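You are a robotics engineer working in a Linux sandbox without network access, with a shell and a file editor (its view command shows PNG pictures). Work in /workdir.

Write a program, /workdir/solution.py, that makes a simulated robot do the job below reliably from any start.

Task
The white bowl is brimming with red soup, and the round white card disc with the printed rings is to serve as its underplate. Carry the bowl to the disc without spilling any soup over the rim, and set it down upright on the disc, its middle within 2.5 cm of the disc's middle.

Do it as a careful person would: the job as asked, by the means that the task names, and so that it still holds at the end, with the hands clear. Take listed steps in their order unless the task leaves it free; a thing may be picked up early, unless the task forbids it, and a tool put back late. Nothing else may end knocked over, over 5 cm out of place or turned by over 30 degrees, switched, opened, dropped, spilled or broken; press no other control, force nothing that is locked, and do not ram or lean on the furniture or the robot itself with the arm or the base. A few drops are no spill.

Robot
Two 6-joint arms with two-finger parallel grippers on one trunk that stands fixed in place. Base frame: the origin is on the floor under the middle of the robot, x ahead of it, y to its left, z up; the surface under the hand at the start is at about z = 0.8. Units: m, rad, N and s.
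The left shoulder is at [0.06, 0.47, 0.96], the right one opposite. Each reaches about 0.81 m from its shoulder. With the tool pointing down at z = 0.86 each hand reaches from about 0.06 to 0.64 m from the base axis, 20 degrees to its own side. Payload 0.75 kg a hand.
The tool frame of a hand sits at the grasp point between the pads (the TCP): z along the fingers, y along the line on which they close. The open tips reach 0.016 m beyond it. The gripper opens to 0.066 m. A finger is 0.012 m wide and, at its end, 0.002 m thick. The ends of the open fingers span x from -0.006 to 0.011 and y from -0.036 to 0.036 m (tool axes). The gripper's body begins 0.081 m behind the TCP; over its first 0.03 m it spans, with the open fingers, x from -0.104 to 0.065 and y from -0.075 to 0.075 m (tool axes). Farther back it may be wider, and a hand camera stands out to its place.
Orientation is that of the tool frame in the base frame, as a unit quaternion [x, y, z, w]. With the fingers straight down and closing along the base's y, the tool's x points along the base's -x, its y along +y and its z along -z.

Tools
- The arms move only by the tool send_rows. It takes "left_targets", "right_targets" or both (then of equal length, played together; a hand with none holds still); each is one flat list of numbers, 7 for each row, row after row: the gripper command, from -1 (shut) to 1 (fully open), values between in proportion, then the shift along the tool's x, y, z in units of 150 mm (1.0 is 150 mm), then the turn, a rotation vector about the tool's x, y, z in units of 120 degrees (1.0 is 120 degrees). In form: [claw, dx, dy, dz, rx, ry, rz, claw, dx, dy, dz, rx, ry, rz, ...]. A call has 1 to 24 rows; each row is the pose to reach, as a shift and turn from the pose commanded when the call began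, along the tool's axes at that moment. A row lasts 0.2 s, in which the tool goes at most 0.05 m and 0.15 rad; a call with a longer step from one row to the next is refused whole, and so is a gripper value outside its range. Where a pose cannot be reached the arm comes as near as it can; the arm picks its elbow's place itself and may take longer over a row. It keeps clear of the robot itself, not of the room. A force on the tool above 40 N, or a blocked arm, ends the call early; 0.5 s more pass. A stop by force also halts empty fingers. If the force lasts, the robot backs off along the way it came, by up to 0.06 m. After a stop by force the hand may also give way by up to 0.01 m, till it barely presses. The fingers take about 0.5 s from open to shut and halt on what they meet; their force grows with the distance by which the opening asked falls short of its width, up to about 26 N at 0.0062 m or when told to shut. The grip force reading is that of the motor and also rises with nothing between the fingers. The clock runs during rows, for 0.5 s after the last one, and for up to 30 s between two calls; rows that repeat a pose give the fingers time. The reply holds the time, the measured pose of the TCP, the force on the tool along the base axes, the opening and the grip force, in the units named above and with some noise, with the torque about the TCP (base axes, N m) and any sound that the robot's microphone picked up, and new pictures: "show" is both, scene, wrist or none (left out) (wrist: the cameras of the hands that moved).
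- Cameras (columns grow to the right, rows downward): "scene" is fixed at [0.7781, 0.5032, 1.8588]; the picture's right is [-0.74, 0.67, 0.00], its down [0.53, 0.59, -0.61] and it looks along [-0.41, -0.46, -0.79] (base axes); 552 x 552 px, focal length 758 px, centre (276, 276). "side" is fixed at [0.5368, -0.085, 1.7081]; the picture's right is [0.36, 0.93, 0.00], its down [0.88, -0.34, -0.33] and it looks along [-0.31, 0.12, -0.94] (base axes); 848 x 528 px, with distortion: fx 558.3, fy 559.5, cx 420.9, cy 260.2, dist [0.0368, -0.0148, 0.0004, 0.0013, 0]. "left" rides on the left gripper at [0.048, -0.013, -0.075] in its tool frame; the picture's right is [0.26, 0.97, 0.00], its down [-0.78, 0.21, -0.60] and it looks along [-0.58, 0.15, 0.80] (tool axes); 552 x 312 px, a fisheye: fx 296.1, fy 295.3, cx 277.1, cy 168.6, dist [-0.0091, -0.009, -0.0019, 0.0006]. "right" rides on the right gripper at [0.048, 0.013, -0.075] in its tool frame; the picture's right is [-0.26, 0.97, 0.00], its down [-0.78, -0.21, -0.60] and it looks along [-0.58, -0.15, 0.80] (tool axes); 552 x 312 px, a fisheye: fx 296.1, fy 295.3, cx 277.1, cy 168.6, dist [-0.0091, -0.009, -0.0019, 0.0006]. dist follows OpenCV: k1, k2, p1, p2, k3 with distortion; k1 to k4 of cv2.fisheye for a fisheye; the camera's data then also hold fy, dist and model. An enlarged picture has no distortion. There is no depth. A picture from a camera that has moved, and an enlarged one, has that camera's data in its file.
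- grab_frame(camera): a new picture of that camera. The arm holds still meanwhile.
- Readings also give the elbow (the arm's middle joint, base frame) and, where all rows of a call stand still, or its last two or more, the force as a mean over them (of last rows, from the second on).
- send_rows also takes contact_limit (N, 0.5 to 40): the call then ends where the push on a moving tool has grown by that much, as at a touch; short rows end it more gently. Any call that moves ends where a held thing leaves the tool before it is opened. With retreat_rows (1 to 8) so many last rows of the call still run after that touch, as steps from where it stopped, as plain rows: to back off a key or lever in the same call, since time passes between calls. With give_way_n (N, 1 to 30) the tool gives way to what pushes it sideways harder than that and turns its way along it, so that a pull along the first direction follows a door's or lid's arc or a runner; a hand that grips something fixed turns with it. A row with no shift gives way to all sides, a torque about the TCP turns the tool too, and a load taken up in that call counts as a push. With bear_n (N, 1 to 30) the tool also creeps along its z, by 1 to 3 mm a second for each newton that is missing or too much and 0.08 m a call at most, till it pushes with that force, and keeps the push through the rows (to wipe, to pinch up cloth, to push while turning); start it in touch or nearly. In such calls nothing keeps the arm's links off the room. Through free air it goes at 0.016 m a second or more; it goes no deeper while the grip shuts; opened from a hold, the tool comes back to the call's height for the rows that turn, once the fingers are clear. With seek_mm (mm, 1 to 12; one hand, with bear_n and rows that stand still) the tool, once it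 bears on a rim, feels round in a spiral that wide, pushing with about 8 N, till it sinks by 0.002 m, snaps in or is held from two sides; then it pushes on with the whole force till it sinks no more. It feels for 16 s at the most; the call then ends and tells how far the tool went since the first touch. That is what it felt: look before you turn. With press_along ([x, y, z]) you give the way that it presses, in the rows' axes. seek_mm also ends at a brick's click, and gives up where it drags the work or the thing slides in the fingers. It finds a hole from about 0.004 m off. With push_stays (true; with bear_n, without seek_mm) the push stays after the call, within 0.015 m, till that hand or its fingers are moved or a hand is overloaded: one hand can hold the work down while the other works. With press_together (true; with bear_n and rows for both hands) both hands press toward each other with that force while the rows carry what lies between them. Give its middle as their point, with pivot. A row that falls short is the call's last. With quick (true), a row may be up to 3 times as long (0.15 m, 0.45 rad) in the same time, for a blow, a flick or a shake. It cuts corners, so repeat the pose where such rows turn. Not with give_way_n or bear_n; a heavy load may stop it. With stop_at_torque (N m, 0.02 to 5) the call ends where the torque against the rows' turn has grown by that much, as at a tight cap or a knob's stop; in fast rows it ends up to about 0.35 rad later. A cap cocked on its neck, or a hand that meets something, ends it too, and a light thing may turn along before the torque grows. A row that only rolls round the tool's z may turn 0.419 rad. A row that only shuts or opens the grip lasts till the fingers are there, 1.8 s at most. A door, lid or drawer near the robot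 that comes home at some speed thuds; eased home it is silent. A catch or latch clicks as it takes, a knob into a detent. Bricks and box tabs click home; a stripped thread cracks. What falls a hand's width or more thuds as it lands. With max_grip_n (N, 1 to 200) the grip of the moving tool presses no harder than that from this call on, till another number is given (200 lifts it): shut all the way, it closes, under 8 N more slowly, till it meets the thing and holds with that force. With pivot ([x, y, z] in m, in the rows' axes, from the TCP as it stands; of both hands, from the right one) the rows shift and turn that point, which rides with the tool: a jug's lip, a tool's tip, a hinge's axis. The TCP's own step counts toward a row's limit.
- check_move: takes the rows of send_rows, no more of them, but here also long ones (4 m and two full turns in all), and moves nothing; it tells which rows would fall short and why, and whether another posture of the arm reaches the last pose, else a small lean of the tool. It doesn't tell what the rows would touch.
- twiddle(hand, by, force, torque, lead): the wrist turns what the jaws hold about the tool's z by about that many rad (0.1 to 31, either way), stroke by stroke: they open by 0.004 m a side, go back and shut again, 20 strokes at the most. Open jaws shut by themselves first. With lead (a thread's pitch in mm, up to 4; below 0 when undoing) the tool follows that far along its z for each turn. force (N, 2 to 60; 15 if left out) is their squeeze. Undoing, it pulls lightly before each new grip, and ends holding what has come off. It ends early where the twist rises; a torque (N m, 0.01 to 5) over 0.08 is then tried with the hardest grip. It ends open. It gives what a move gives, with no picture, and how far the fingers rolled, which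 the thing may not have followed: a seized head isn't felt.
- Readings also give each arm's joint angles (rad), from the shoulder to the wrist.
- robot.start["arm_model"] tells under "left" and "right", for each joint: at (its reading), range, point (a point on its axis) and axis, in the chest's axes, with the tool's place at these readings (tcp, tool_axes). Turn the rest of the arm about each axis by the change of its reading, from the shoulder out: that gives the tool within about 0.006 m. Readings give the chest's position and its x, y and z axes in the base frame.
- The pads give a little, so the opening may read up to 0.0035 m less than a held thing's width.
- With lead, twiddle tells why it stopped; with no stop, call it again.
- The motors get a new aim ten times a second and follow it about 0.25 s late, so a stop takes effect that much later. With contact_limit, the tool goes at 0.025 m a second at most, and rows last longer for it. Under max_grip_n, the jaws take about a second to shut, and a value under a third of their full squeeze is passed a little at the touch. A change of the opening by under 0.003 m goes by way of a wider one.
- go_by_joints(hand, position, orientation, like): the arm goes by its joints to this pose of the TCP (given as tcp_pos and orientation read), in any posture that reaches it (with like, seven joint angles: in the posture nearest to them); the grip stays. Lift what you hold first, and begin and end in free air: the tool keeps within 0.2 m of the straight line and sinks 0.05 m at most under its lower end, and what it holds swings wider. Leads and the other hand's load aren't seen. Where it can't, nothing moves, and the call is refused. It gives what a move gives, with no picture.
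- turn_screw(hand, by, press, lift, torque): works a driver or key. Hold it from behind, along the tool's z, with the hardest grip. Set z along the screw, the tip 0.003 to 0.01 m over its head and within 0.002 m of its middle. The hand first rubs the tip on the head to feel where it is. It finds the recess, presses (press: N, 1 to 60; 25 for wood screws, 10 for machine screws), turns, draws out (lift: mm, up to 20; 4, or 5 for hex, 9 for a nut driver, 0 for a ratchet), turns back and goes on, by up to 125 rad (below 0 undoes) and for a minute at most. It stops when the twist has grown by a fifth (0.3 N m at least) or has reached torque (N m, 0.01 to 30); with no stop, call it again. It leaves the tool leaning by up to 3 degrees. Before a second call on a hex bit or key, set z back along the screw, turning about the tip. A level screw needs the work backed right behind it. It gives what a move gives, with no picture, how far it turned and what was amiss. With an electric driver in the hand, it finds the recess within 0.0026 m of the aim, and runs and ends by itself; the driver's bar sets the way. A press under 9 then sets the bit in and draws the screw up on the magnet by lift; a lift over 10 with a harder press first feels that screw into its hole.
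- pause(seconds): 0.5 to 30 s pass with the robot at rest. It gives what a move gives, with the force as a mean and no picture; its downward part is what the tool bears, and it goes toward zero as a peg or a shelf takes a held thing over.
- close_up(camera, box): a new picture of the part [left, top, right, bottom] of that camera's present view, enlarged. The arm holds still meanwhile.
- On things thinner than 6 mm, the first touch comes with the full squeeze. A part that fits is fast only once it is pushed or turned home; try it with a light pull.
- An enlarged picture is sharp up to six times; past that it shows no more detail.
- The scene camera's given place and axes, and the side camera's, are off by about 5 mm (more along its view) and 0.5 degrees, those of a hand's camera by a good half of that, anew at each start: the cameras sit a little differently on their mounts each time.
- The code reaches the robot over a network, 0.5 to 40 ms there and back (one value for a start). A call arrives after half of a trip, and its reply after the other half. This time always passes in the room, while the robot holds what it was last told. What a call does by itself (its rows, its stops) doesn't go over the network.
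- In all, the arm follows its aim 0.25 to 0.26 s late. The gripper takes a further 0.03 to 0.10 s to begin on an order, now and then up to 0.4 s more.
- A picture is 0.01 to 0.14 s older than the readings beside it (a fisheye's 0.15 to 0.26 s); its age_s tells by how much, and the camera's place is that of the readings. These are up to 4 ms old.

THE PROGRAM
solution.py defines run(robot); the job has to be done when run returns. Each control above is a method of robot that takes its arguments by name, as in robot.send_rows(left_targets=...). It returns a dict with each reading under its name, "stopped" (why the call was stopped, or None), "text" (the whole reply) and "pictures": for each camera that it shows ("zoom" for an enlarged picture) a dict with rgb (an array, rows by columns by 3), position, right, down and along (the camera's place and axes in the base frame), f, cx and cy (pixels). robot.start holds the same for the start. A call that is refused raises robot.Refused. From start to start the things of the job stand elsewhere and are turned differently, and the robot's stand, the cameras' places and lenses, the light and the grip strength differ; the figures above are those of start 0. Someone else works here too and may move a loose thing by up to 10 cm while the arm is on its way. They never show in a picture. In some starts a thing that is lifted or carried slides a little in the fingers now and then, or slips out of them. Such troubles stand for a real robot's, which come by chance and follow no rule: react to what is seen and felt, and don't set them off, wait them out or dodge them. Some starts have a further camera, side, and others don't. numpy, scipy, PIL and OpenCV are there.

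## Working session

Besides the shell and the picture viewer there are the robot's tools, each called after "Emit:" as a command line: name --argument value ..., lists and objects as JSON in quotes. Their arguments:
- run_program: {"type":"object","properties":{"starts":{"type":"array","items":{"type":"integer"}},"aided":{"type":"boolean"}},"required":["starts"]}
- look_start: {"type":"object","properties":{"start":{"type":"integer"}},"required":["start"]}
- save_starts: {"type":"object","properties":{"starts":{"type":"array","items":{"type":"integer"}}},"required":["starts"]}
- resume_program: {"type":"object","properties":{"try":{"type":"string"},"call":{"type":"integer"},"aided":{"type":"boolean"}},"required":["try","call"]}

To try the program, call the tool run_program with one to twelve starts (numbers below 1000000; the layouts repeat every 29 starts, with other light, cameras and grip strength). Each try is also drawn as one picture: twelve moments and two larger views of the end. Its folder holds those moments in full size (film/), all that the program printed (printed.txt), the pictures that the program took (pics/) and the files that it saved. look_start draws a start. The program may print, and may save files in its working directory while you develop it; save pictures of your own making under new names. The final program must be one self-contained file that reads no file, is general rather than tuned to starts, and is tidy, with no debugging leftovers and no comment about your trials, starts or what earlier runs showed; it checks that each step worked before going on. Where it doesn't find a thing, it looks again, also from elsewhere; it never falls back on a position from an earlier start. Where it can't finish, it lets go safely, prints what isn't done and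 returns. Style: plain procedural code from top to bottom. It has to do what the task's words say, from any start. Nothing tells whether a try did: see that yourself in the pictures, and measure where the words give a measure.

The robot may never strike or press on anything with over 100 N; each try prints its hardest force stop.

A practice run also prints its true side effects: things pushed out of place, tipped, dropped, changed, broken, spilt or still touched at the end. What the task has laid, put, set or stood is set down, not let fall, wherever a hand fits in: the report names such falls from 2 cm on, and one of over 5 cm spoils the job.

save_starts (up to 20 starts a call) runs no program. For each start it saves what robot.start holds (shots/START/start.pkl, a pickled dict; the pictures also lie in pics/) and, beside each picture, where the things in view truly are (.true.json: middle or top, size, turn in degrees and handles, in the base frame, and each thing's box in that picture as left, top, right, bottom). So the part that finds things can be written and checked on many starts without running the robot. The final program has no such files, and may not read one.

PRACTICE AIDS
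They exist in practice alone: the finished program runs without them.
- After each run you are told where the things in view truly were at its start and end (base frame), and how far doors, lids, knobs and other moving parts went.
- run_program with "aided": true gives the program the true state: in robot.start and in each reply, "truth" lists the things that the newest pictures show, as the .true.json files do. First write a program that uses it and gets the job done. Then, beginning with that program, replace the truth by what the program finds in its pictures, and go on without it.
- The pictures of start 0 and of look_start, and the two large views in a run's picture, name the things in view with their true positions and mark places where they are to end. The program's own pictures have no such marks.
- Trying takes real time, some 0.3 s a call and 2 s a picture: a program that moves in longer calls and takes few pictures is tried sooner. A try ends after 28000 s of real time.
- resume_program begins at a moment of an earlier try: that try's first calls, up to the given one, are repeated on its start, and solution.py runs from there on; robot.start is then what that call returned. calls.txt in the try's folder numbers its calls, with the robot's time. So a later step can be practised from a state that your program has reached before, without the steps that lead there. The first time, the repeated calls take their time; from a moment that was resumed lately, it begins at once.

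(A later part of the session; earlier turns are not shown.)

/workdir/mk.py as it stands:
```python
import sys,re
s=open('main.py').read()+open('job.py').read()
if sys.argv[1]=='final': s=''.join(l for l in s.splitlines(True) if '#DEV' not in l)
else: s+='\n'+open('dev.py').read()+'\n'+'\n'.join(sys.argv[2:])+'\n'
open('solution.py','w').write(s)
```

```bash
cd /workdir && ls && wc -l main.py job.py dev.py mk.py sm.py && cat main.py
```

```text
cal.py
ctl.py
det.py
dev.py
e1.py
e10.py
e11.py
e12.py
e2.py
e3.py
e4.py
e5.py
e6.py
e7.py
e8.py
e9.py
ev.py
job.py
job_old.py
lib.py
main.py
main_old.py
mk.py
mont.py
pics
pm.py
prof.py
runs
shots
sm.py
solution.py
start0
summ.py
t1.py
t2.py
t20.py
t3.py
t4.py
t5.py
t6.py
t7.py
t8.py
t9.py
truth.pkl
v
vis.py
vis0.py
  414 main.py
  317 job.py
   23 dev.py
    5 mk.py
   28 sm.py
  787 total
"""Carry a brimming bowl of soup to a ringed card disc and set it down on it.

The fixed cameras find bowl and disc. One hand pinches the bowl's wall, carries it
low and slowly, and keeps it level by the soup's edge as its own camera sees it.
Where no one arm reaches both places, the bowl is set down on the way and the
other hand takes it on.
"""
import cv2
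import numpy as np
from scipy.ndimage import gaussian_filter1d
from scipy.optimize import least_squares
from scipy.spatial.transform import Rotation

UP = np.array([0.0, 0.0, 1.0])
FINGERS_DOWN = np.diag([-1.0, 1.0, -1.0])
TABLE = 0.8

# The bowl, the soup and the disc (m).
BOWL_HEIGHT = 0.051
RIM_OUTER = 0.0600
RIM_INNER = 0.0577
RIM_ROUNDING = 0.0011     # the rim is widest this far under its top
WALL_SLOPE = 0.52         # radius lost for each metre down the inside
SOUP_DEPTH = 0.0057       # the soup's edge under the rim
DISC_TOP = TABLE + 0.002

# The pinch on the wall.
FLARE = np.radians(16)    # the wall leans out by this much, and so do the fingers
PINCH_RADIUS = 0.056
PINCH_DEPTH = 0.022       # finger tips under the rim
LEAN = np.radians(9)      # at the first touch the fingers stand this much steeper than the wall
PAD = np.array([0.003, 0.0, 0.005])   # from the TCP to the middle of the pads' hold, in tool axes
TIP = 0.016               # from the TCP to the finger tips
WRIST = 0.2               # from the wrist's centre to the TCP

# The arms. Reaches are from the shoulder to the bowl's middle, seen from above.
JOINTS = [0, 1, 3, 4, 5, 6]
SHOULDER, ELBOW = 1, 2
FRICTION = np.radians([0.2, 1.05, 0.35, 0.2, 0.3, 0.3])
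SAG = np.radians([0, -0.4, 0, 0, -0.3, 0])
EASY_REACH = 0.62
PICK_REACH = 0.668
PLACE_REACH = 0.684
FULL_REACH = 0.703
CARRY_HEIGHT = 0.016

# The table as seen from above.
CELL = 0.002
GRID_X = np.arange(0.12, 0.86, CELL)
GRID_Y = np.arange(-0.56, 0.56, CELL)


# ---------------------------------------------------------------- geometry

def unit(v):
    return np.asarray(v, float) / np.linalg.norm(v)


def turn(vector):
    return Rotation.from_rotvec(vector).as_matrix()


def turn_vector(matrix):
    return Rotation.from_matrix(matrix).as_rotvec()


def between(a, b):
    """Rotation vector that takes the unit vector a to b."""
    axis = np.cross(a, b)
    size = np.linalg.norm(axis)
    return axis * np.arctan2(size, a @ b) / max(size, 1e-12)


def squared_up(matrix):
    left, _, right = np.linalg.svd(matrix)
    return left @ right


def apart(a, b):
    return float(np.hypot(a[0] - b[0], a[1] - b[1]))


def bearing(origin, point):
    return np.arctan2(point[1] - origin[1], point[0] - origin[0])


# ---------------------------------------------------------------- the arms

def new_hand(robot, side):
    """An arm's model and state. 'lag' is how far each joint trails its command,
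    going down in angle (row 0) and going up (row 1)."""
    start = robot.start
    model = start["arm_model"][side]
    axes, origin = np.array(start["chest axes"]).T, np.array(start["chest position"])
    angles = np.array(model["at"])[JOINTS]
    points = np.array(model["point"])[JOINTS] @ axes.T + origin
    rotation = squared_up(axes @ np.array(model["tool_axes"]).T)
    position = axes @ model["tcp"] + origin
    return {
        "robot": robot, "side": side, "sign": 1 if side == "left" else -1,
        "home": (angles, position, rotation), "points": points, "shoulder": points[SHOULDER],
        "axes": np.array([unit(axes @ model["axis"][j]) for j in JOINTS]),
        "range": np.array(model["range"])[JOINTS],
        "angles": angles, "command": angles, "lag": np.array([SAG - FRICTION, SAG + FRICTION]),
        "position": position, "rotation": rotation, "claw": 1.0, "loaded": False, "reply": start,
    }


def forward(hand, angles):
    """Position, rotation and Jacobian of the tool at these joint angles."""
    home, position, rotation = hand["home"]
    moved, shift, axes, points = np.eye(3), np.zeros(3), [], []
    for axis, point, change in zip(hand["axes"], hand["points"], angles - home):
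        axes.append(moved @ axis)
        points.append(moved @ point + shift)
        joint = turn(axis * change)
        shift = shift + moved @ (point - joint @ point)
        moved = moved @ joint
    position = moved @ position + shift
    jacobian = np.vstack([np.cross(axes, position - np.array(points)).T, np.array(axes).T])
    return position, moved @ rotation, jacobian


def inverse(hand, position, rotation, angles):
    """The joint angles next to the given ones that bring the tool nearest to a pose."""
    for _ in range(60):
        at, turned, jacobian = forward(hand, angles)
        error = np.r_[position - at, turn_vector(rotation @ turned.T)]
        if np.abs(error).max() < 1e-6:
            break
        step = np.linalg.solve(jacobian.T @ jacobian + 1e-6 * np.eye(6), jacobian.T @ error)
        angles = np.clip(angles + step * min(1, 0.3 / np.abs(step).max()), *hand["range"].T)
        angles[ELBOW] = max(angles[ELBOW], 0.2)
    return angles


def with_rotation(hand, angles, rotation):
    """The same place of the wrist, with the tool turned to this rotation."""
    position, turned, _ = forward(hand, angles)
    return inverse(hand, position + WRIST * (rotation - turned)[:, 2], rotation, angles)


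def play(hand, commands, claw=None, **options):
    """Send joint commands as rows and read where the arm has got to."""
    side = hand["side"]
    hand["claw"] = hand["claw"] if claw is None else claw
    origin, axes, _ = forward(hand, hand["command"])
    rows = []
    for command in commands:
        position, rotation, _ = forward(hand, command)
        rows += [hand["claw"], *(axes.T @ (position - origin) / 0.15),
                 *(turn_vector(axes.T @ rotation) / np.radians(120))]
    options[side + "_targets"] = [float(value) for value in rows]
    try:
        reply = hand["reply"] = hand["robot"].send_rows(**{"show": "none", **options})
    except hand["robot"].Refused as refusal:
        print("A move was refused:", refusal)
        return False
    hand["position"] = np.array(reply[side + "_tcp_pos"])
    hand["rotation"] = Rotation.from_quat(reply[side + "_orientation"]).as_matrix()
    hand["angles"] = inverse(hand, hand["position"], hand["rotation"],
                             np.array(reply[side + "_joint angles"])[JOINTS])
    hand["command"] = hand["angles"] if reply["stopped"] else commands[-1]
    if reply["stopped"]: say("STOPPED", reply["stopped"])  #DEV
    return not reply["stopped"]


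def sweep(hand, goal, speed, way=None):
    """Go to joint angles in one smooth stroke, with the joints' friction taken up first.
    'way' makes shoulder and elbow both bear up (-1) or down (+1), moving or not."""
    begin = hand["angles"]
    change = goal - begin
    ways = np.sign(change) * (np.abs(change) > np.radians([0.08, 0.12, 0.12, 0.1, 0.1, 0.1]))
    if way:
        ways[[SHOULDER, ELBOW]] = way
    poses = [forward(hand, begin + share * change) for share in np.linspace(0, 1, 9)]
    length = 8 * max(np.linalg.norm(a[0] - b[0]) for a, b in zip(poses, poses[1:]))
    angle = 8 * max(np.linalg.norm(turn_vector(a[1] @ b[1].T)) for a, b in zip(poses, poses[1:]))
    count = max(4, int(np.ceil(max(length, angle / 3) / speed / 0.2)))
    if count > 21:
        return sweep(hand, begin + change / 2, speed, way) and sweep(hand, goal, speed, way)

    before = hand["command"] - begin
    row, joint = (ways > 0).astype(int), np.arange(6)
    lag = np.where(ways != 0, hand["lag"][row, joint], before)
    commands = [begin + (before + lag) / 2, begin + lag]
    commands += [begin + lag + change * (1 - np.cos(np.pi * i / count)) / 2 for i in range(1, count + 1)]
    if not play(hand, commands + commands[-1:]):
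        return False

    surprise = np.clip((hand["command"] - hand["angles"] - lag) * (ways != 0), -0.02, 0.02)
    hand["lag"][row, joint] += surprise
    hand["lag"][1 - row, joint] += surprise * np.where(joint == SHOULDER, 0.3, 0.6)
    hand["lag"] = np.array([np.minimum(*hand["lag"]), np.maximum(*hand["lag"])])
    return True


def strains(hand, goal):
    """Whether shoulder and elbow would work against each other in a stretched arm.
    Their friction then reads as a force large enough to stop the arm."""
    change = goal - hand["angles"]
    bend = min(goal[ELBOW], hand["angles"][ELBOW])
    return change[SHOULDER] * change[ELBOW] < 0 and bend < np.radians(56 if hand["loaded"] else 42)


def glide(hand, position, rotation, speed):
    """Go to a pose; a stretched arm raises one of its two big joints before it lowers the other."""
    goal = inverse(hand, position, rotation, hand["angles"])
    if not strains(hand, goal):
        return sweep(hand, goal, speed)
    middle = (hand["angles"] + goal) / 2
    halfway = forward(hand, middle)[1]
    middle[[SHOULDER, ELBOW]] = np.minimum(hand["angles"], goal)[[SHOULDER, ELBOW]]
    return sweep(hand, with_rotation(hand, middle, halfway), speed, -1) and sweep(hand, goal, speed, 1)


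def shift_height(hand, rise, rotation, speed):
    """Raise or lower the wrist by the shoulder alone, and turn the tool about the wrist."""
    goal = hand["angles"].copy()
    goal[SHOULDER] -= rise / apart(hand["position"] - WRIST * hand["rotation"][:, 2], hand["shoulder"])
    return sweep(hand, with_rotation(hand, goal, rotation), speed, -np.sign(rise))


def set_opening(hand, opening, rows=1, **options):
    play(hand, [hand["command"]] * rows, claw=min(opening / 0.033 - 1, 1.0), **options)
    return hand["reply"][hand["side"] + "_opening"]


def park(hand):
    """Take the hand up and to its own side, fingers down."""
    if abs(hand["position"][1]) > 0.5:
        glide(hand, np.r_[hand["position"][:2], 1.2], hand["rotation"], 0.12)
    place = np.array([0.33, 0.42 * hand["sign"], 1.1])
    for _ in range(3):
        if np.linalg.norm(hand["position"] - place) > 0.02:
            glide(hand, place, FINGERS_DOWN, 0.13)


# ---------------------------------------------------------------- pictures

def project(picture, points):
    """Pixel places of points given in the base frame."""
    rays = points - picture["position"]
    x, y, z = rays @ picture["right"], rays @ picture["down"], rays @ picture["along"]
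    if picture.get("model") == "fisheye":
        radius = np.hypot(x, y) + 1e-12
        angle = np.minimum(np.arctan2(radius, z), 1.4)
        scale = angle * np.polyval([*picture["dist"][::-1], 1], angle ** 2) / radius
        u, v = x * scale, y * scale
    else:
        u, v = x / np.maximum(z, 1e-3), y / np.maximum(z, 1e-3)
        if picture.get("model"):
            k1, k2, p1, p2, k3 = picture["dist"]
            square = np.minimum(u * u + v * v, 1.5)
            scale = np.polyval([k3, k2, k1, 1], square)
            u, v = (u * scale + 2 * p1 * u * v + p2 * (square + 2 * u * u),
                    v * scale + p1 * (square + 2 * v * v) + 2 * p2 * u * v)
    return np.stack([picture["cx"] + picture["f"] * u,
                     picture["cy"] + picture.get("fy", picture["f"]) * v], -1)


def colours(picture, points):
    """The picture's colours at an array of points; black outside of it."""
    pixels = np.clip(project(picture, points) - 0.5, -9, 9999).astype(np.float32)
    return cv2.remap(picture["rgb"].astype(np.float32), pixels[..., 0], pixels[..., 1], cv2.INTER_LINEAR)


def grab(robot, camera):
    return robot.grab_frame(camera=camera)["pictures"][camera]


def plan_view(picture, height):
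    """A level plane seen from above: where it is redder and where paler than the wood, and
    where it shows at all, neither outside the picture nor behind the dark arms."""
    points = np.stack(np.broadcast_arrays(GRID_X[:, None], GRID_Y[None, :], height), -1)
    rgb = colours(picture, points)
    shown = (rgb.max(2) > 0) & ((points - picture["position"]) @ picture["along"] > 0.02)
    tone = np.log(rgb + 4)
    wood = shown & (tone[..., 0] > tone[..., 2] + 0.1) & (tone[..., 0] < tone[..., 1] + 0.6)
    tone -= np.median(tone[wood], 0) if wood.any() else 10
    red = np.clip((tone[..., 0] - tone[..., 1] - 0.15) / 0.25, 0, 1)
    pale = np.clip((tone[..., 2] - tone[..., 0] - 0.08) / 0.25, 0, 1) * np.clip((tone[..., 1] + 0.8) / 0.3, 0, 1)
    return red, pale, shown & (tone.max(2) > -0.85), points


def ring(values, shown, inner, outer):
    """Mean of the values on a ring round each cell; it fades where little of the ring shows."""
    steps = np.arange(-40, 41) * CELL
    radius = np.hypot(steps[:, None], steps)
    kernel = np.clip((outer - radius) / CELL + 0.5, 0, 1) * np.clip((radius - inner) / CELL + 0.5, 0, 1)
    total, share = (cv2.filter2D(layer.astype(np.float32), -1, kernel / kernel.sum(),
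                                 borderType=cv2.BORDER_CONSTANT) for layer in (values * shown, shown))
    return total / np.maximum(share, 0.6)


def best_place(scores, points):
    """The highest score and the middle of its peak."""
    top = np.unravel_index(scores.argmax(), scores.shape)
    near = np.linalg.norm(points - points[top], axis=2) < 0.007
    weights = np.maximum(scores[near] - 0.85 * scores[top], 0) + 1e-9
    return float(scores[top]), np.average(points[near], 0, weights)


def find_bowl(picture, rim_height=TABLE + BOWL_HEIGHT):
    """Score and place of a red round, or one white with glare, inside a pale ring."""
    red, pale, shown, points = plan_view(picture, rim_height)
    filled = ring(np.maximum(red, 0.6 * pale), shown, -1, 0.050)
    soup_edge = ring(red, shown, 0.042, 0.051) - ring(red, shown, 0.059, 0.068)
    rim = ring(pale, shown, 0.054, 0.061) - 0.7 * ring(pale, shown, 0.068, 0.078)
    some_red = 0.7 + 0.3 * np.minimum(10 * ring(red, shown, -1, 0.056), 1)
    return best_place(filled * (soup_edge + rim) / 2 * some_red, points)


def behind_bowl(picture, points, rim):
    """Which points of the table the bowl with this rim middle hides."""
    eye = picture["position"]
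    hidden = np.zeros(points.shape[:2], bool)
    for drop, radius in ((0, 0.064), (0.012, 0.060), (0.025, 0.055), (0.038, 0.046), (0.049, 0.035)):
        crossing = eye + (points - eye) * (eye[2] - rim[2] + drop) / (eye[2] - points[..., 2:])
        hidden |= np.linalg.norm(crossing[..., :2] - rim[:2], axis=2) < radius
    return hidden


def find_disc(picture, rim=None):
    """Score and place of a pale round of the disc's size with a yellow-ringed hole in it."""
    _, pale, shown, points = plan_view(picture, DISC_TOP)
    if rim is not None:
        shown &= ~behind_bowl(picture, points, rim)
    hole = ring(pale, shown, 0.017, 0.027) - ring(pale, shown, -1, 0.015)
    edge = ring(pale, shown, 0.028, 0.045) - ring(pale, shown, 0.048, 0.060)
    return best_place(np.maximum(hole, 0) * np.maximum(edge, 0) * ring(1 - pale, shown, -1, 0.015), points)


def spokes(normal, count):
    first = unit(np.cross([0, 1.0, 0], normal))
    angles = np.arange(count) * 2 * np.pi / count
    return np.outer(np.cos(angles), first) + np.outer(np.sin(angles), np.cross(normal, first))


def rim_edges(picture, bowl, span):
    """Rays to the red-to-white and the white-to-table edges within a span of where they should be."""
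    centre, normal = bowl["centre"], bowl["normal"]
    ways = spokes(normal, 120)
    eye = picture["position"] - centre
    slant = (ways @ eye - RIM_INNER) / (eye @ normal)
    wall = np.maximum(bowl["depth"] + RIM_INNER * (ways @ bowl["up"]), 0) * (WALL_SLOPE - slant)
    offsets = np.arange(-span - 0.003, span + 0.003, 1e-4)
    row, column = np.arange(len(ways))[:, None], np.arange(len(offsets))
    edges = []
    for inner, radius in ((True, RIM_INNER - np.maximum(wall, 0)),
                          (False, np.maximum(RIM_INNER, RIM_OUTER + RIM_ROUNDING * slant))):
        points = centre + ways[:, None] * (radius[:, None] + offsets)[..., None]
        rgb = colours(picture, points) + 1
        pixels = np.linalg.norm(project(picture, points[:, 0]) - project(picture, points[:, -1]), axis=1)
        gap = np.clip(2 * len(offsets) / np.maximum(pixels, 1), 6, 22).astype(int)[:, None]
        inside = rgb[row, np.maximum(column - gap, 0)]
        outside = rgb[row, np.minimum(column + gap, len(offsets) - 1)]
        pale_in, pale_out = inside[..., 2] / inside[..., 0], outside[..., 2] / outside[..., 0]
        if inner:
            slope = gaussian_filter1d(rgb[..., 1] + rgb[..., 2], 3, axis=1, order=1)
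            fits = (inside[..., 0] > 60) & (inside[..., 1] < 0.68 * inside[..., 0]) & (outside[..., 2] > 60)
            fits &= (pale_out > np.maximum(pale_in + 0.22, 0.55)) & ((wall > 0.0015) | (wall < 0))[:, None]
        else:
            slope = -gaussian_filter1d(rgb[..., 2], 3, axis=1, order=1)
            fits = (inside[..., 2] > 70) & (pale_in > 0.66) & (pale_out < pale_in - 0.1)
            fits &= (outside[..., 0] > 55) & (outside[..., 1] > 0.45 * outside[..., 0])
        fits &= (np.abs(offsets) < span) & (slope >= np.roll(slope, 1, 1)) & (slope >= np.roll(slope, -1, 1))
        strength = slope * fits
        edges.append(points[row[:, 0], strength.argmax(1)][strength.max(1) > 0.3] - picture["position"])
    return edges


def fit_bowl(picture, guess, spread, spans):
    """Fit the bowl to its edges: the rim's 'centre' and 'normal', the soup's 'up' and 'depth'.
    'spread' says how far these four may be from the guess. None if too little of it shows."""
    eye = picture["position"]
    across = spokes(guess["normal"], 4)[:2]

    def bowl_of(x):
        x = x * np.repeat(spread, [3, 2, 2, 1])
        normal = unit(guess["normal"] + x[3:5] @ across)
        up = unit(normal + guess["up"] - guess["normal"] + x[5:7] @ across)
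        return {"centre": guess["centre"] + x[:3], "normal": normal, "up": up, "depth": guess["depth"] + x[7]}

    def meet(rays, bowl, drop, plane):
        """Radius and height, in the bowl's own axes, where the rays meet a plane under the rim."""
        origin = eye - bowl["centre"]
        points = origin - rays * ((origin + drop * bowl["normal"]) @ plane / (rays @ plane))[:, None]
        height = points @ bowl["normal"]
        return np.linalg.norm(points - np.outer(height, bowl["normal"]), axis=1), height

    def misses(x):
        bowl = bowl_of(x)
        normal = bowl["normal"]
        radius, height = meet(inner, bowl, bowl["depth"], bowl["up"])
        soup = np.maximum(radius - WALL_SLOPE * height, meet(inner, bowl, 0, normal)[0]) - RIM_INNER
        rim = np.minimum(meet(outer, bowl, RIM_ROUNDING, normal)[0] - RIM_OUTER,
                         meet(outer, bowl, 0, normal)[0] - RIM_INNER)
        return np.r_[soup, rim]

    def costs(x):
        miss = misses(x) / max(span / 10, 0.0003)
        return np.r_[0.5 * np.sign(miss) * np.sqrt(np.log1p(miss ** 2)), x]

    x = np.zeros(8)
    for span in spans:
        inner, outer = rim_edges(picture, bowl_of(x), span)
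        if len(inner) + len(outer) < 25:
            return None
        x = least_squares(costs, x, max_nfev=25).x
    good = np.abs(misses(x)) < 0.0006
    return {**bowl_of(x), "soup_points": int(good[:len(inner)].sum()), "rim_points": int(good[len(inner):].sum())}
```

```bash
cd /workdir && cat job.py
```

```text
# ---------------------------------------------------------------- keeping track

def look_round(robot, sights, held=None, lifted=0.0, also=()):
    """Note in 'sights' where each camera sees bowl and disc. A held bowl tells each camera's
    'shift' against the hand. Returns whether the disc was seen."""
    seen = False
    for camera in [name for name in ("scene", "side") if name in robot.start["pictures"]] + list(also):
        sight = sights.setdefault(camera, {"bowl": None, "disc": None, "shift": np.zeros(3)})
        picture = grab(robot, camera)
        score, rim = find_bowl(picture, TABLE + BOWL_HEIGHT + lifted)
        dev_bowl = (score, rim)  #DEV
        sight["bowl"] = rim = rim if score > 0.35 else None
        if held is not None:
            if rim is not None and apart(rim, held + sight["shift"]) < 0.03:
                sight["shift"] = rim - held
            rim = np.r_[(held + sight["shift"])[:2], TABLE + BOWL_HEIGHT + lifted]
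        score, disc = find_disc(picture, rim)
        report_look(robot, camera, dev_bowl, (score, disc), sight)  #DEV
        if score > 0.3:
            if any(other["disc"] is not None and apart(disc, other["disc"]) > (0.015 if other is sight else 0.04)
                   for other in sights.values()):
                forget(sights, "disc")
            sight["disc"], seen = disc, True
    return seen


def forget(sights, thing):
    for sight in sights.values():
        sight[thing] = None


def place_of(sights, thing):
    """Where the hand would find the thing, or None. Cameras whose shift is known go first."""
    known = [sight for sight in sights.values() if sight[thing] is not None]
    known = [sight for sight in known if sight["shift"].any()] or known
    return np.mean([sight[thing] - sight["shift"] for sight in known], 0) if known else None


def survey(hands, sights):
    """Find bowl and disc with the hands out of the way, and what is missing from other places.
    A disc that the bowl now covers counts as lying where it was last seen."""
    robot = hands[0]["robot"]
    for hand in hands:
        park(hand)
    forget(sights, "bowl")
    seen = look_round(robot, sights)
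    for ahead, hand in [(ahead, hand) for ahead in (0.32, 0.2, 0.42) for hand in hands]:
        bowl, disc = place_of(sights, "bowl"), place_of(sights, "disc")
        if bowl is not None and disc is not None and (seen or apart(bowl, disc) < 0.07):
            return bowl, disc
        glide(hand, np.array([ahead, 0.1 * hand["sign"], 1.1]), FINGERS_DOWN, 0.13)
        seen |= look_round(robot, sights, also=[hand["side"]])
        park(hand)
    return place_of(sights, "bowl"), place_of(sights, "disc") if seen else None


# ---------------------------------------------------------------- taking hold

def pinch_pose(hand, bowl, lean=0.0):
    """The tool's pose with a finger on either side of the wall, where it faces the hand's shoulder."""
    back = turn(UP * bearing(bowl["centre"], hand["shoulder"]))[:, 0]
    along = -np.cos(FLARE) * UP - np.sin(FLARE) * back
    closing = hand["sign"] * (np.cos(FLARE) * back - np.sin(FLARE) * UP)
    level = turn(between(UP, bowl["normal"]))
    wall = bowl["centre"] + level @ (PINCH_RADIUS * back + PINCH_DEPTH / 2 * along)
    rotation = level @ np.stack([np.cross(closing, along), closing, along], 1) @ turn([-hand["sign"] * lean, 0, 0])
    return wall - rotation @ PAD, rotation


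def look_at_standing(hand, bowl):
    """The standing bowl as the hand's camera sees it, or None if it is not near that place."""
    picture = grab(hand["robot"], hand["side"])
    score, place = find_bowl(picture, bowl["centre"][2])
    if score > 0.3 and apart(place, bowl["centre"]) > 0.05:
        return None
    guesses = [bowl, {**bowl, "centre": place}] if score > 0.3 else [bowl]
    fits = [fit_bowl(picture, guess, (0.02, 0.05, 0.01, 0.0002), (0.016, 0.008, 0.004, 0.002)) for guess in guesses]
    say("standing", round(score, 2), place.round(3), [f and (f["soup_points"], f["rim_points"]) for f in fits])  #DEV
    return best_fit(fits, 20)


def best_fit(fits, least):
    fits = [fit for fit in fits if fit and min(fit["soup_points"], fit["rim_points"]) >= least]
    return max(fits, key=lambda fit: fit["soup_points"] + fit["rim_points"], default=None)


def straddle(hand, place):
    """Bring the open fingers down over the wall, looking on the way. Returns the bowl, or None."""
    bowl = {"centre": place, "normal": UP, "up": UP, "depth": SOUP_DEPTH}
    set_opening(hand, 0.066)
    for height, speed, allowed in ((0.10, 0.13, 0.05), (0.045, 0.05, 0.015)):
        position, rotation = pinch_pose(hand, bowl)
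        if not glide(hand, position - height * rotation[:, 2], rotation, speed):
            return None
        expected, bowl = bowl["centre"], look_at_standing(hand, bowl)
        report("h%.0f" % (height * 1e3), hand, bowl)  #DEV
        if bowl is None or apart(expected, bowl["centre"]) > allowed:
            return None

    set_opening(hand, 0.032)
    lean = np.clip((PLACE_REACH - apart(bowl["centre"], hand["shoulder"])) / WRIST, 0, LEAN)
    for attempt in range(4):
        goal = inverse(hand, *pinch_pose(hand, bowl, lean), hand["angles"])
        if not sweep(hand, goal, 0.03):
            return None
        expected, bowl = bowl["centre"], look_at_standing(hand, bowl)
        report("down", hand, bowl)  #DEV
        if bowl is None or apart(expected, bowl["centre"]) > 0.01:
            return None
        position, rotation = pinch_pose(hand, bowl, lean)
        miss = np.abs(rotation.T @ (position - hand["position"]))
        if np.all(miss < np.array([0.003, 0.0018, 0.0025]) + 0.0005 * attempt):
            return bowl
    return None


def squeeze(hand, bowl):
    """Grip the wall without wrenching the bowl round: touch it lightly with the fingers steeper than
    the wall, which presses it to the table, then lay the pads on and tighten little by little."""
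    set_opening(hand, 0.016)
    set_opening(hand, 0, rows=2, max_grip_n=3)
    report("touch", hand, None, look=True)  #DEV
    rotation = pinch_pose(hand, bowl)[1]
    position = hand["position"] + (hand["rotation"] - rotation) @ PAD
    goal = inverse(hand, position, rotation, hand["angles"])
    if not sweep(hand, goal, 0.015):
        sweep(hand, goal, 0.015)
    report("laid", hand, None, look=True)  #DEV
    for force in (5, 7, 9, 12, 16, 200):
        set_opening(hand, 0, rows=2, max_grip_n=force)
    note_seat(hand, bowl)


def holds(hand):
    reply, side = hand["reply"], hand["side"]
    return 0.002 < reply[side + "_opening"] < 0.008 and reply[side + "_finger_force"] > 10


# ---------------------------------------------------------------- carrying

def note_seat(hand, bowl):
    """Note where the bowl sits in the hand."""
    hand["seat"] = hand["rotation"].T @ (bowl["centre"] - hand["position"])
    hand["seat_normal"] = hand["rotation"].T @ bowl["normal"]


def look_at_held(hand, bowl):
    """The held bowl once the soup lies still; where the picture fails, the bowl as last seen in the hand."""
    guess = {**bowl, "centre": hand["position"] + hand["rotation"] @ hand["seat"],
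             "normal": hand["rotation"] @ hand["seat_normal"]}
    fits = []
    for _ in range(3):
        play(hand, [hand["command"]] * 2)
        picture = grab(hand["robot"], hand["side"])
        fits.append(fit_bowl(picture, guess, (0.003, 0.02, 0.05, 1e-5), (0.012, 0.005, 0.002)))
        if best_fit(fits, 24):
            break
        fits.append(fit_bowl(picture, guess, (0.015, 0.08, 0.05, 1e-5), (0.02, 0.01, 0.005, 0.002)))
    if len(fits) > 1: say("refits", [f and (f["soup_points"], f["rim_points"]) for f in fits])  #DEV
    bowl = best_fit(fits, 24) or best_fit(fits, 14) or guess
    note_seat(hand, bowl)
    return bowl


def levelled(hand, bowl):
    """The tool's rotation that brings the rim level with the soup."""
    fix = between(bowl["normal"], bowl["up"])
    size = np.linalg.norm(fix)
    return turn(fix * np.clip(1 - np.radians(0.25) / max(size, 1e-9), 0, 0.85)) @ hand["rotation"]


def nudge(hand, bowl, rise, level=True):
    """Raise or lower the bowl a little, levelling it."""
    rotation = levelled(hand, bowl) if level else hand["rotation"]
    by_turn = ((rotation - hand["rotation"]) @ (hand["seat"] + WRIST * UP))[2]
    left = rise - by_turn
    shift_height(hand, left if left * rise > 0 else 1e-5 * np.sign(rise), rotation, 0.008)
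    return look_at_held(hand, bowl)


def carry_step(hand, bowl, goal):
    """Move the bowl a short way toward the goal, level and straight ahead of the wrist."""
    centre = bowl["centre"]
    share = 1 / np.ceil(apart(centre, goal) / 0.05)
    level = levelled(hand, bowl)
    while True:
        target = np.r_[(centre + share * (goal - centre))[:2], goal[2]]
        ahead = level @ (hand["seat"] + WRIST * UP)
        off_line = (bearing(hand["shoulder"], target) - bearing((0, 0), ahead) + np.pi) % (2 * np.pi) - np.pi
        yaw = turn(UP * np.clip(off_line, -0.17, 0.17))
        rotation = yaw @ level
        position = target - rotation @ hand["seat"]
        angles = inverse(hand, position, rotation, hand["angles"])
        if not strains(hand, angles) or abs(angles[ELBOW] - hand["angles"][ELBOW]) < np.radians(6) or share < 0.02:
            break
        share *= 0.8
    glide(hand, position, rotation, 0.025)
    return look_at_held(hand, {**bowl, "up": yaw @ bowl["up"]})


def handover_place(hand, other, bowl, disc):
    """Where to set the bowl down for the other hand, or None if this hand is to finish."""
    reach = apart(disc, hand["shoulder"])
    if reach < PLACE_REACH or apart(disc, other["shoulder"]) > reach - 0.015:
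        return None
    points = np.stack(np.meshgrid(np.arange(0.28, 0.5, 0.01), np.arange(-0.2, 0.2, 0.01)), -1).reshape(-1, 2)
    from_bowl, from_disc, giving, taking = (np.linalg.norm(points - place[:2], axis=1)
                                            for place in (bowl, disc, hand["shoulder"], other["shoulder"]))
    stretch = np.maximum(giving, taking)
    cost = from_bowl + from_disc + 0.7 * stretch
    cost += 10 * (np.maximum(stretch - EASY_REACH, 0) + np.maximum(0.13 - from_disc, 0))
    return points[cost.argmin()]


def within_reach(hand, place):
    shoulder = hand["shoulder"][:2]
    return shoulder + (place[:2] - shoulder) * min(1, FULL_REACH / apart(place, shoulder))


def carry(hand, other, bowl, floor, sights):
    """Lift the bowl and take it over the disc, or to the other hand, watching the disc on the way.
    'floor' is the rim's height while the bowl stands. It stops short where the grip gives."""
    first_seat, planned, stop = hand["seat"], None, None
    hand["loaded"] = True
    for _ in range(50):
        if not holds(hand) or np.linalg.norm((hand["seat"] - first_seat)[1:]) > 0.008:
            say("GRIP GAVE")  #DEV
            break
        height = bowl["centre"][2] - floor
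        if height < (CARRY_HEIGHT - 0.003 if planned is None else 0.007):
            bowl = nudge(hand, bowl, 0.004)
            report("lift", hand, bowl, True)  #DEV
            continue
        look_round(hand["robot"], sights, bowl["centre"], height)
        disc = place_of(sights, "disc")
        if planned is None or apart(disc, planned) > 0.02:
            planned, stop = disc, handover_place(hand, other, bowl["centre"], disc)
            say("plan", planned.round(3), stop)  #DEV
        goal = within_reach(hand, disc) if stop is None else stop
        if apart(bowl["centre"], goal) < (0.006 if stop is None else 0.015):
            break
        bowl = carry_step(hand, bowl, np.r_[goal, floor + CARRY_HEIGHT])
        report("carry", hand, bowl, True)  #DEV
    return bowl


def set_down(hand, bowl, floor):
    """Lower the bowl till it sinks no more."""
    stalls = 0
    for _ in range(20):
        height = bowl["centre"][2] - floor
        if not holds(hand) or stalls >= (2 if height < 0.008 else 3) or height < -0.015:
            break
        before = bowl["centre"][2]
        bowl = nudge(hand, bowl, -0.006 if height > 0.012 else -0.003, level=stalls == 0)
        report("lower", hand, bowl, True)  #DEV
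        stalls = stalls + 1 if before - bowl["centre"][2] < 0.001 else 0


def let_go(hand):
    """Ease the grip, open the fingers and draw them up out of the bowl."""
    if hand["claw"] == -1:
        for force in (14, 5):
            set_opening(hand, 0, max_grip_n=force)
        set_opening(hand, 0.012, rows=2)
        report("open", hand, None, True, look=True)  #DEV
        set_opening(hand, 0.030)
    hand["loaded"] = False
    hand["lag"] = np.array([SAG - FRICTION, SAG + FRICTION])
    shift_height(hand, 0.04, hand["rotation"], 0.03)
    shift_height(hand, 0.06, hand["rotation"], 0.08)


# ---------------------------------------------------------------- the job

def choose_hands(hands, bowl, disc):
    """The hand that is to take the bowl, then the other one."""
    def stretch(hand):
        pick = apart(bowl, hand["shoulder"])
        return 1 + pick if pick > PICK_REACH else max(pick + 0.015, apart(disc, hand["shoulder"]))
    return sorted(hands, key=stretch)


def move_bowl(hand, other, place, sights):
    """One go with one hand: take the bowl, carry it as far as goes well, set it down and let go."""
    bowl = straddle(hand, place)
    if bowl is not None:
        floor = bowl["centre"][2]
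        for sight in sights.values():
            if sight["bowl"] is not None and apart(sight["bowl"], bowl["centre"]) < 0.03:
                sight["shift"] = sight["bowl"] - bowl["centre"]
        squeeze(hand, bowl)
        bowl = look_at_held(hand, bowl)
        report("held", hand, bowl, True)  #DEV
        set_down(hand, carry(hand, other, bowl, floor, sights), floor)
    let_go(hand)


def run(robot):
    hands = [new_hand(robot, side) for side in ("left", "right")]
    sights = {}
    for goes_left in range(8, -1, -1):
        bowl, disc = survey(hands, sights)
        if bowl is None or disc is None:
            print("Not done: the", "bowl" if bowl is None else "disc", "is nowhere to be seen.")
            return
        miss = apart(bowl, disc)
        say("SURVEY", bowl.round(3), disc.round(3), "miss %.1f" % (miss * 1e3))  #DEV
        hand, other = choose_hands(hands, bowl, disc)
        reach = apart(bowl, hand["shoulder"])
        if miss < (0.015 if reach < PICK_REACH else 0.021):
            print(f"The bowl stands on the disc, about {miss * 1000:.0f} mm from its middle.")
            return
        if goes_left == 0 or reach > FULL_REACH + 0.01:
            break
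        move_bowl(hand, other, bowl, sights)
    print(f"Not done: the bowl stands {miss * 100:.1f} cm from the disc's middle.")
```

```bash
cd /workdir && cat dev.py mk.py sm.py pm.py; ls runs | tail -20; ls runs/022_start37 runs/022_start37/film; cat runs/022_start37/printed.txt
```

```text
import pickle
ZOOM = False
def say(*a): print(' '.join(' '.join(map(str,a)).split()),file=open('log.txt','a'))
def tru(r,name='bead bowl'): return next((t for t in r.get('truth',[]) if t['name']==name),None)
LAST={}
def grab(robot, camera):
    r=robot.grab_frame(camera=camera);LAST['r']=r
    return r["pictures"][camera]
def report_look(robot,camera,b,d,sight):
    s=['look',camera,'b%.2f'%b[0],(b[1][:2]*1e3).round().astype(int),'d%.2f'%d[0],(d[1][:2]*1e3).round().astype(int),'sh',(sight['shift'][:2]*1e3).round().astype(int)]
    for nm,x in(('bead bowl',b),('braiding disc',d)):
        t=tru(LAST['r'],nm)
        if t: s+=['e'+nm[1],((x[1]-t['centre'])[:2]*1e3).round().astype(int)]
    say(*s)
def report(tag, hand, bowl, zoom=False, look=False):
    r=hand['reply'];R=hand['rotation'];n=hand['side']
    if look and 'truth' in hand['robot'].start: grab(hand['robot'],n)
    t=tru(LAST.get('r',{}))
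    s=['%-5s'%tag,n[0],'t%.0f'%r['clock'],'z%.1f'%(hand['position'][2]*1e3),'el%.0f'%np.degrees(hand['angles'][2]),'lag',np.degrees(hand['command']-hand['angles']).round(1)[[1,2,4]],'F%.0f'%(np.linalg.norm(r[n+'_contact_force'])),'op%.1f/%.0f'%(r[n+'_opening']*1e3,r[n+'_finger_force'])]
    if bowl: s+=['| n',bowl['soup_points'],bowl['rim_points'],'tilt',np.degrees(R.T@(bowl['normal']-bowl['up'])).round(1)[:2],'c',(R.T@(bowl['centre']-hand['position'])*1e3).round(1),np.degrees(R.T@bowl['normal']).round(1)[:2],'at',(bowl['centre']*1e3).round().astype(int)]
    if t: s+=['|',np.round(np.array(t['centre'])*1e3).astype(int),t['tilt'],t['yaw']]
    say(*s)
    pickle.dump((tag,{k:v for k,v in r.items() if k not in('text','pictures','truth')},bowl and dict(bowl),{k:(v.copy() if isinstance(v,np.ndarray) else v) for k,v in hand.items() if k not in('robot','reply')},t),open('log.pkl','ab'))
import sys,re
s=open('main.py').read()+open('job.py').read()
if sys.argv[1]=='final': s=''.join(l for l in s.splitlines(True) if '#DEV' not in l)
else: s+='\n'+open('dev.py').read()+'\n'+'\n'.join(sys.argv[2:])+'\n'
open('solution.py','w').write(s)
import pickle,sys,glob,re,numpy as np
def loadlog(d):
    f=open(d+'/log.pkl','rb');L=[]
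    while True:
        try: L.append(pickle.load(f))
        except EOFError: return L
for d in sorted(sum([glob.glob('runs/%s*'%a) for a in sys.argv[1:]],[])):
    try: L=loadlog(d)
    except Exception as e: print(d,'nolog');continue
    txt=open(d+'/log.txt').read();o=[d[5:]];prev=None
    for tag,r,B,H,t in L:
        n=H['side']
        if t and prev and tag in('touch','laid','held'): o+=['%s%d/%.0f'%(tag[0],(t['yaw']-prev['yaw']+180)%360-180,1e3*np.linalg.norm(np.subtract(t['centre'],prev['centre'])))]
        if tag=='held': o+=['[%s op%.1f/%.0f cx%.1f el%.0f]'%(n[0],r[n+'_opening']*1e3,r[n+'_finger_force'],H['seat'][0]*1e3,np.degrees(H['angles'][2]))]
        prev=t
    C=[x for x in L if x[0] in('held','lift','carry','lower')]
    if C:
        o+=['esttilt%.1f'%max(np.degrees(np.linalg.norm(x[2]['normal']-x[2]['up'])) for x in C),'Fmax%.0f'%max(np.linalg.norm(x[1][x[3]['side']+'_contact_force']) for x in C),'elmin%.0f'%min(np.degrees(x[3]['angles'][2]) for x in C),'nmin%d/%d'%(min(x[2]['soup_points'] for x in C),min(x[2]['rim_points'] for x in C))]
        T=[x[4] for x in C if x[4]];Z=[x[4]['centre'][2]*1e3-826 for x in C if x[4] and x[0]=='carry']
        if T: o+=['tilt%d'%max(t['tilt'] for t in T)]
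        if Z: o+=['z%.0f..%.0f'%(min(Z),max(Z))]
    o+=['downs%d'%sum(x[0]=='down' for x in L)]
    for k in('STOPPED','refits','GRIP GAVE','plan'):
        if txt.count(k): o+=['%s*%d'%(k,txt.count(k))]
    o+=['miss',','.join(re.findall(r'miss (\S+)',txt))]
    p=open(d+'/printed.txt').read().strip()
    if 'stands on the disc' not in p or '\n' in p: o+=['!!',p[-300:]]
    print(*o)
import sys,glob,cv2,os
from mont import mont
d,cam,cols,w=sys.argv[1],sys.argv[2],int(sys.argv[3]),int(sys.argv[4])
fs=sorted(glob.glob(f'{d}/pics/*_{cam}.png'))
if len(sys.argv)>5: fs=[fs[i] for i in eval(sys.argv[5])]
ims=[]
for f in fs:
    im=cv2.imread(f);cv2.putText(im,os.path.basename(f)[:3],(5,25),0,.8,(0,255,255),2);ims.append(im)
cv2.imwrite('v/pm.png',mont(ims,cols,w))
016_start2
017_start10
017_start2
018_start10
018_start2
019_start10
019_start2
020_start10
020_start2
021_start1
021_start16
021_start17
022_start11
022_start14
022_start20
022_start21
022_start23
022_start3
022_start37
022_start8
runs/022_start37:
calls.txt
film
film.png
log.pkl
log.txt
pics
printed.txt
solution.py

runs/022_start37/film:
00_0s.png
01_16s.png
02_42s.png
03_54s.png
04_68s.png
05_83s.png
06_106s.png
07_119s.png
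08_142s.png
09_157s.png
10_185s.png
11_197s.png
The bowl stands on the disc, about 8 mm from its middle.
```

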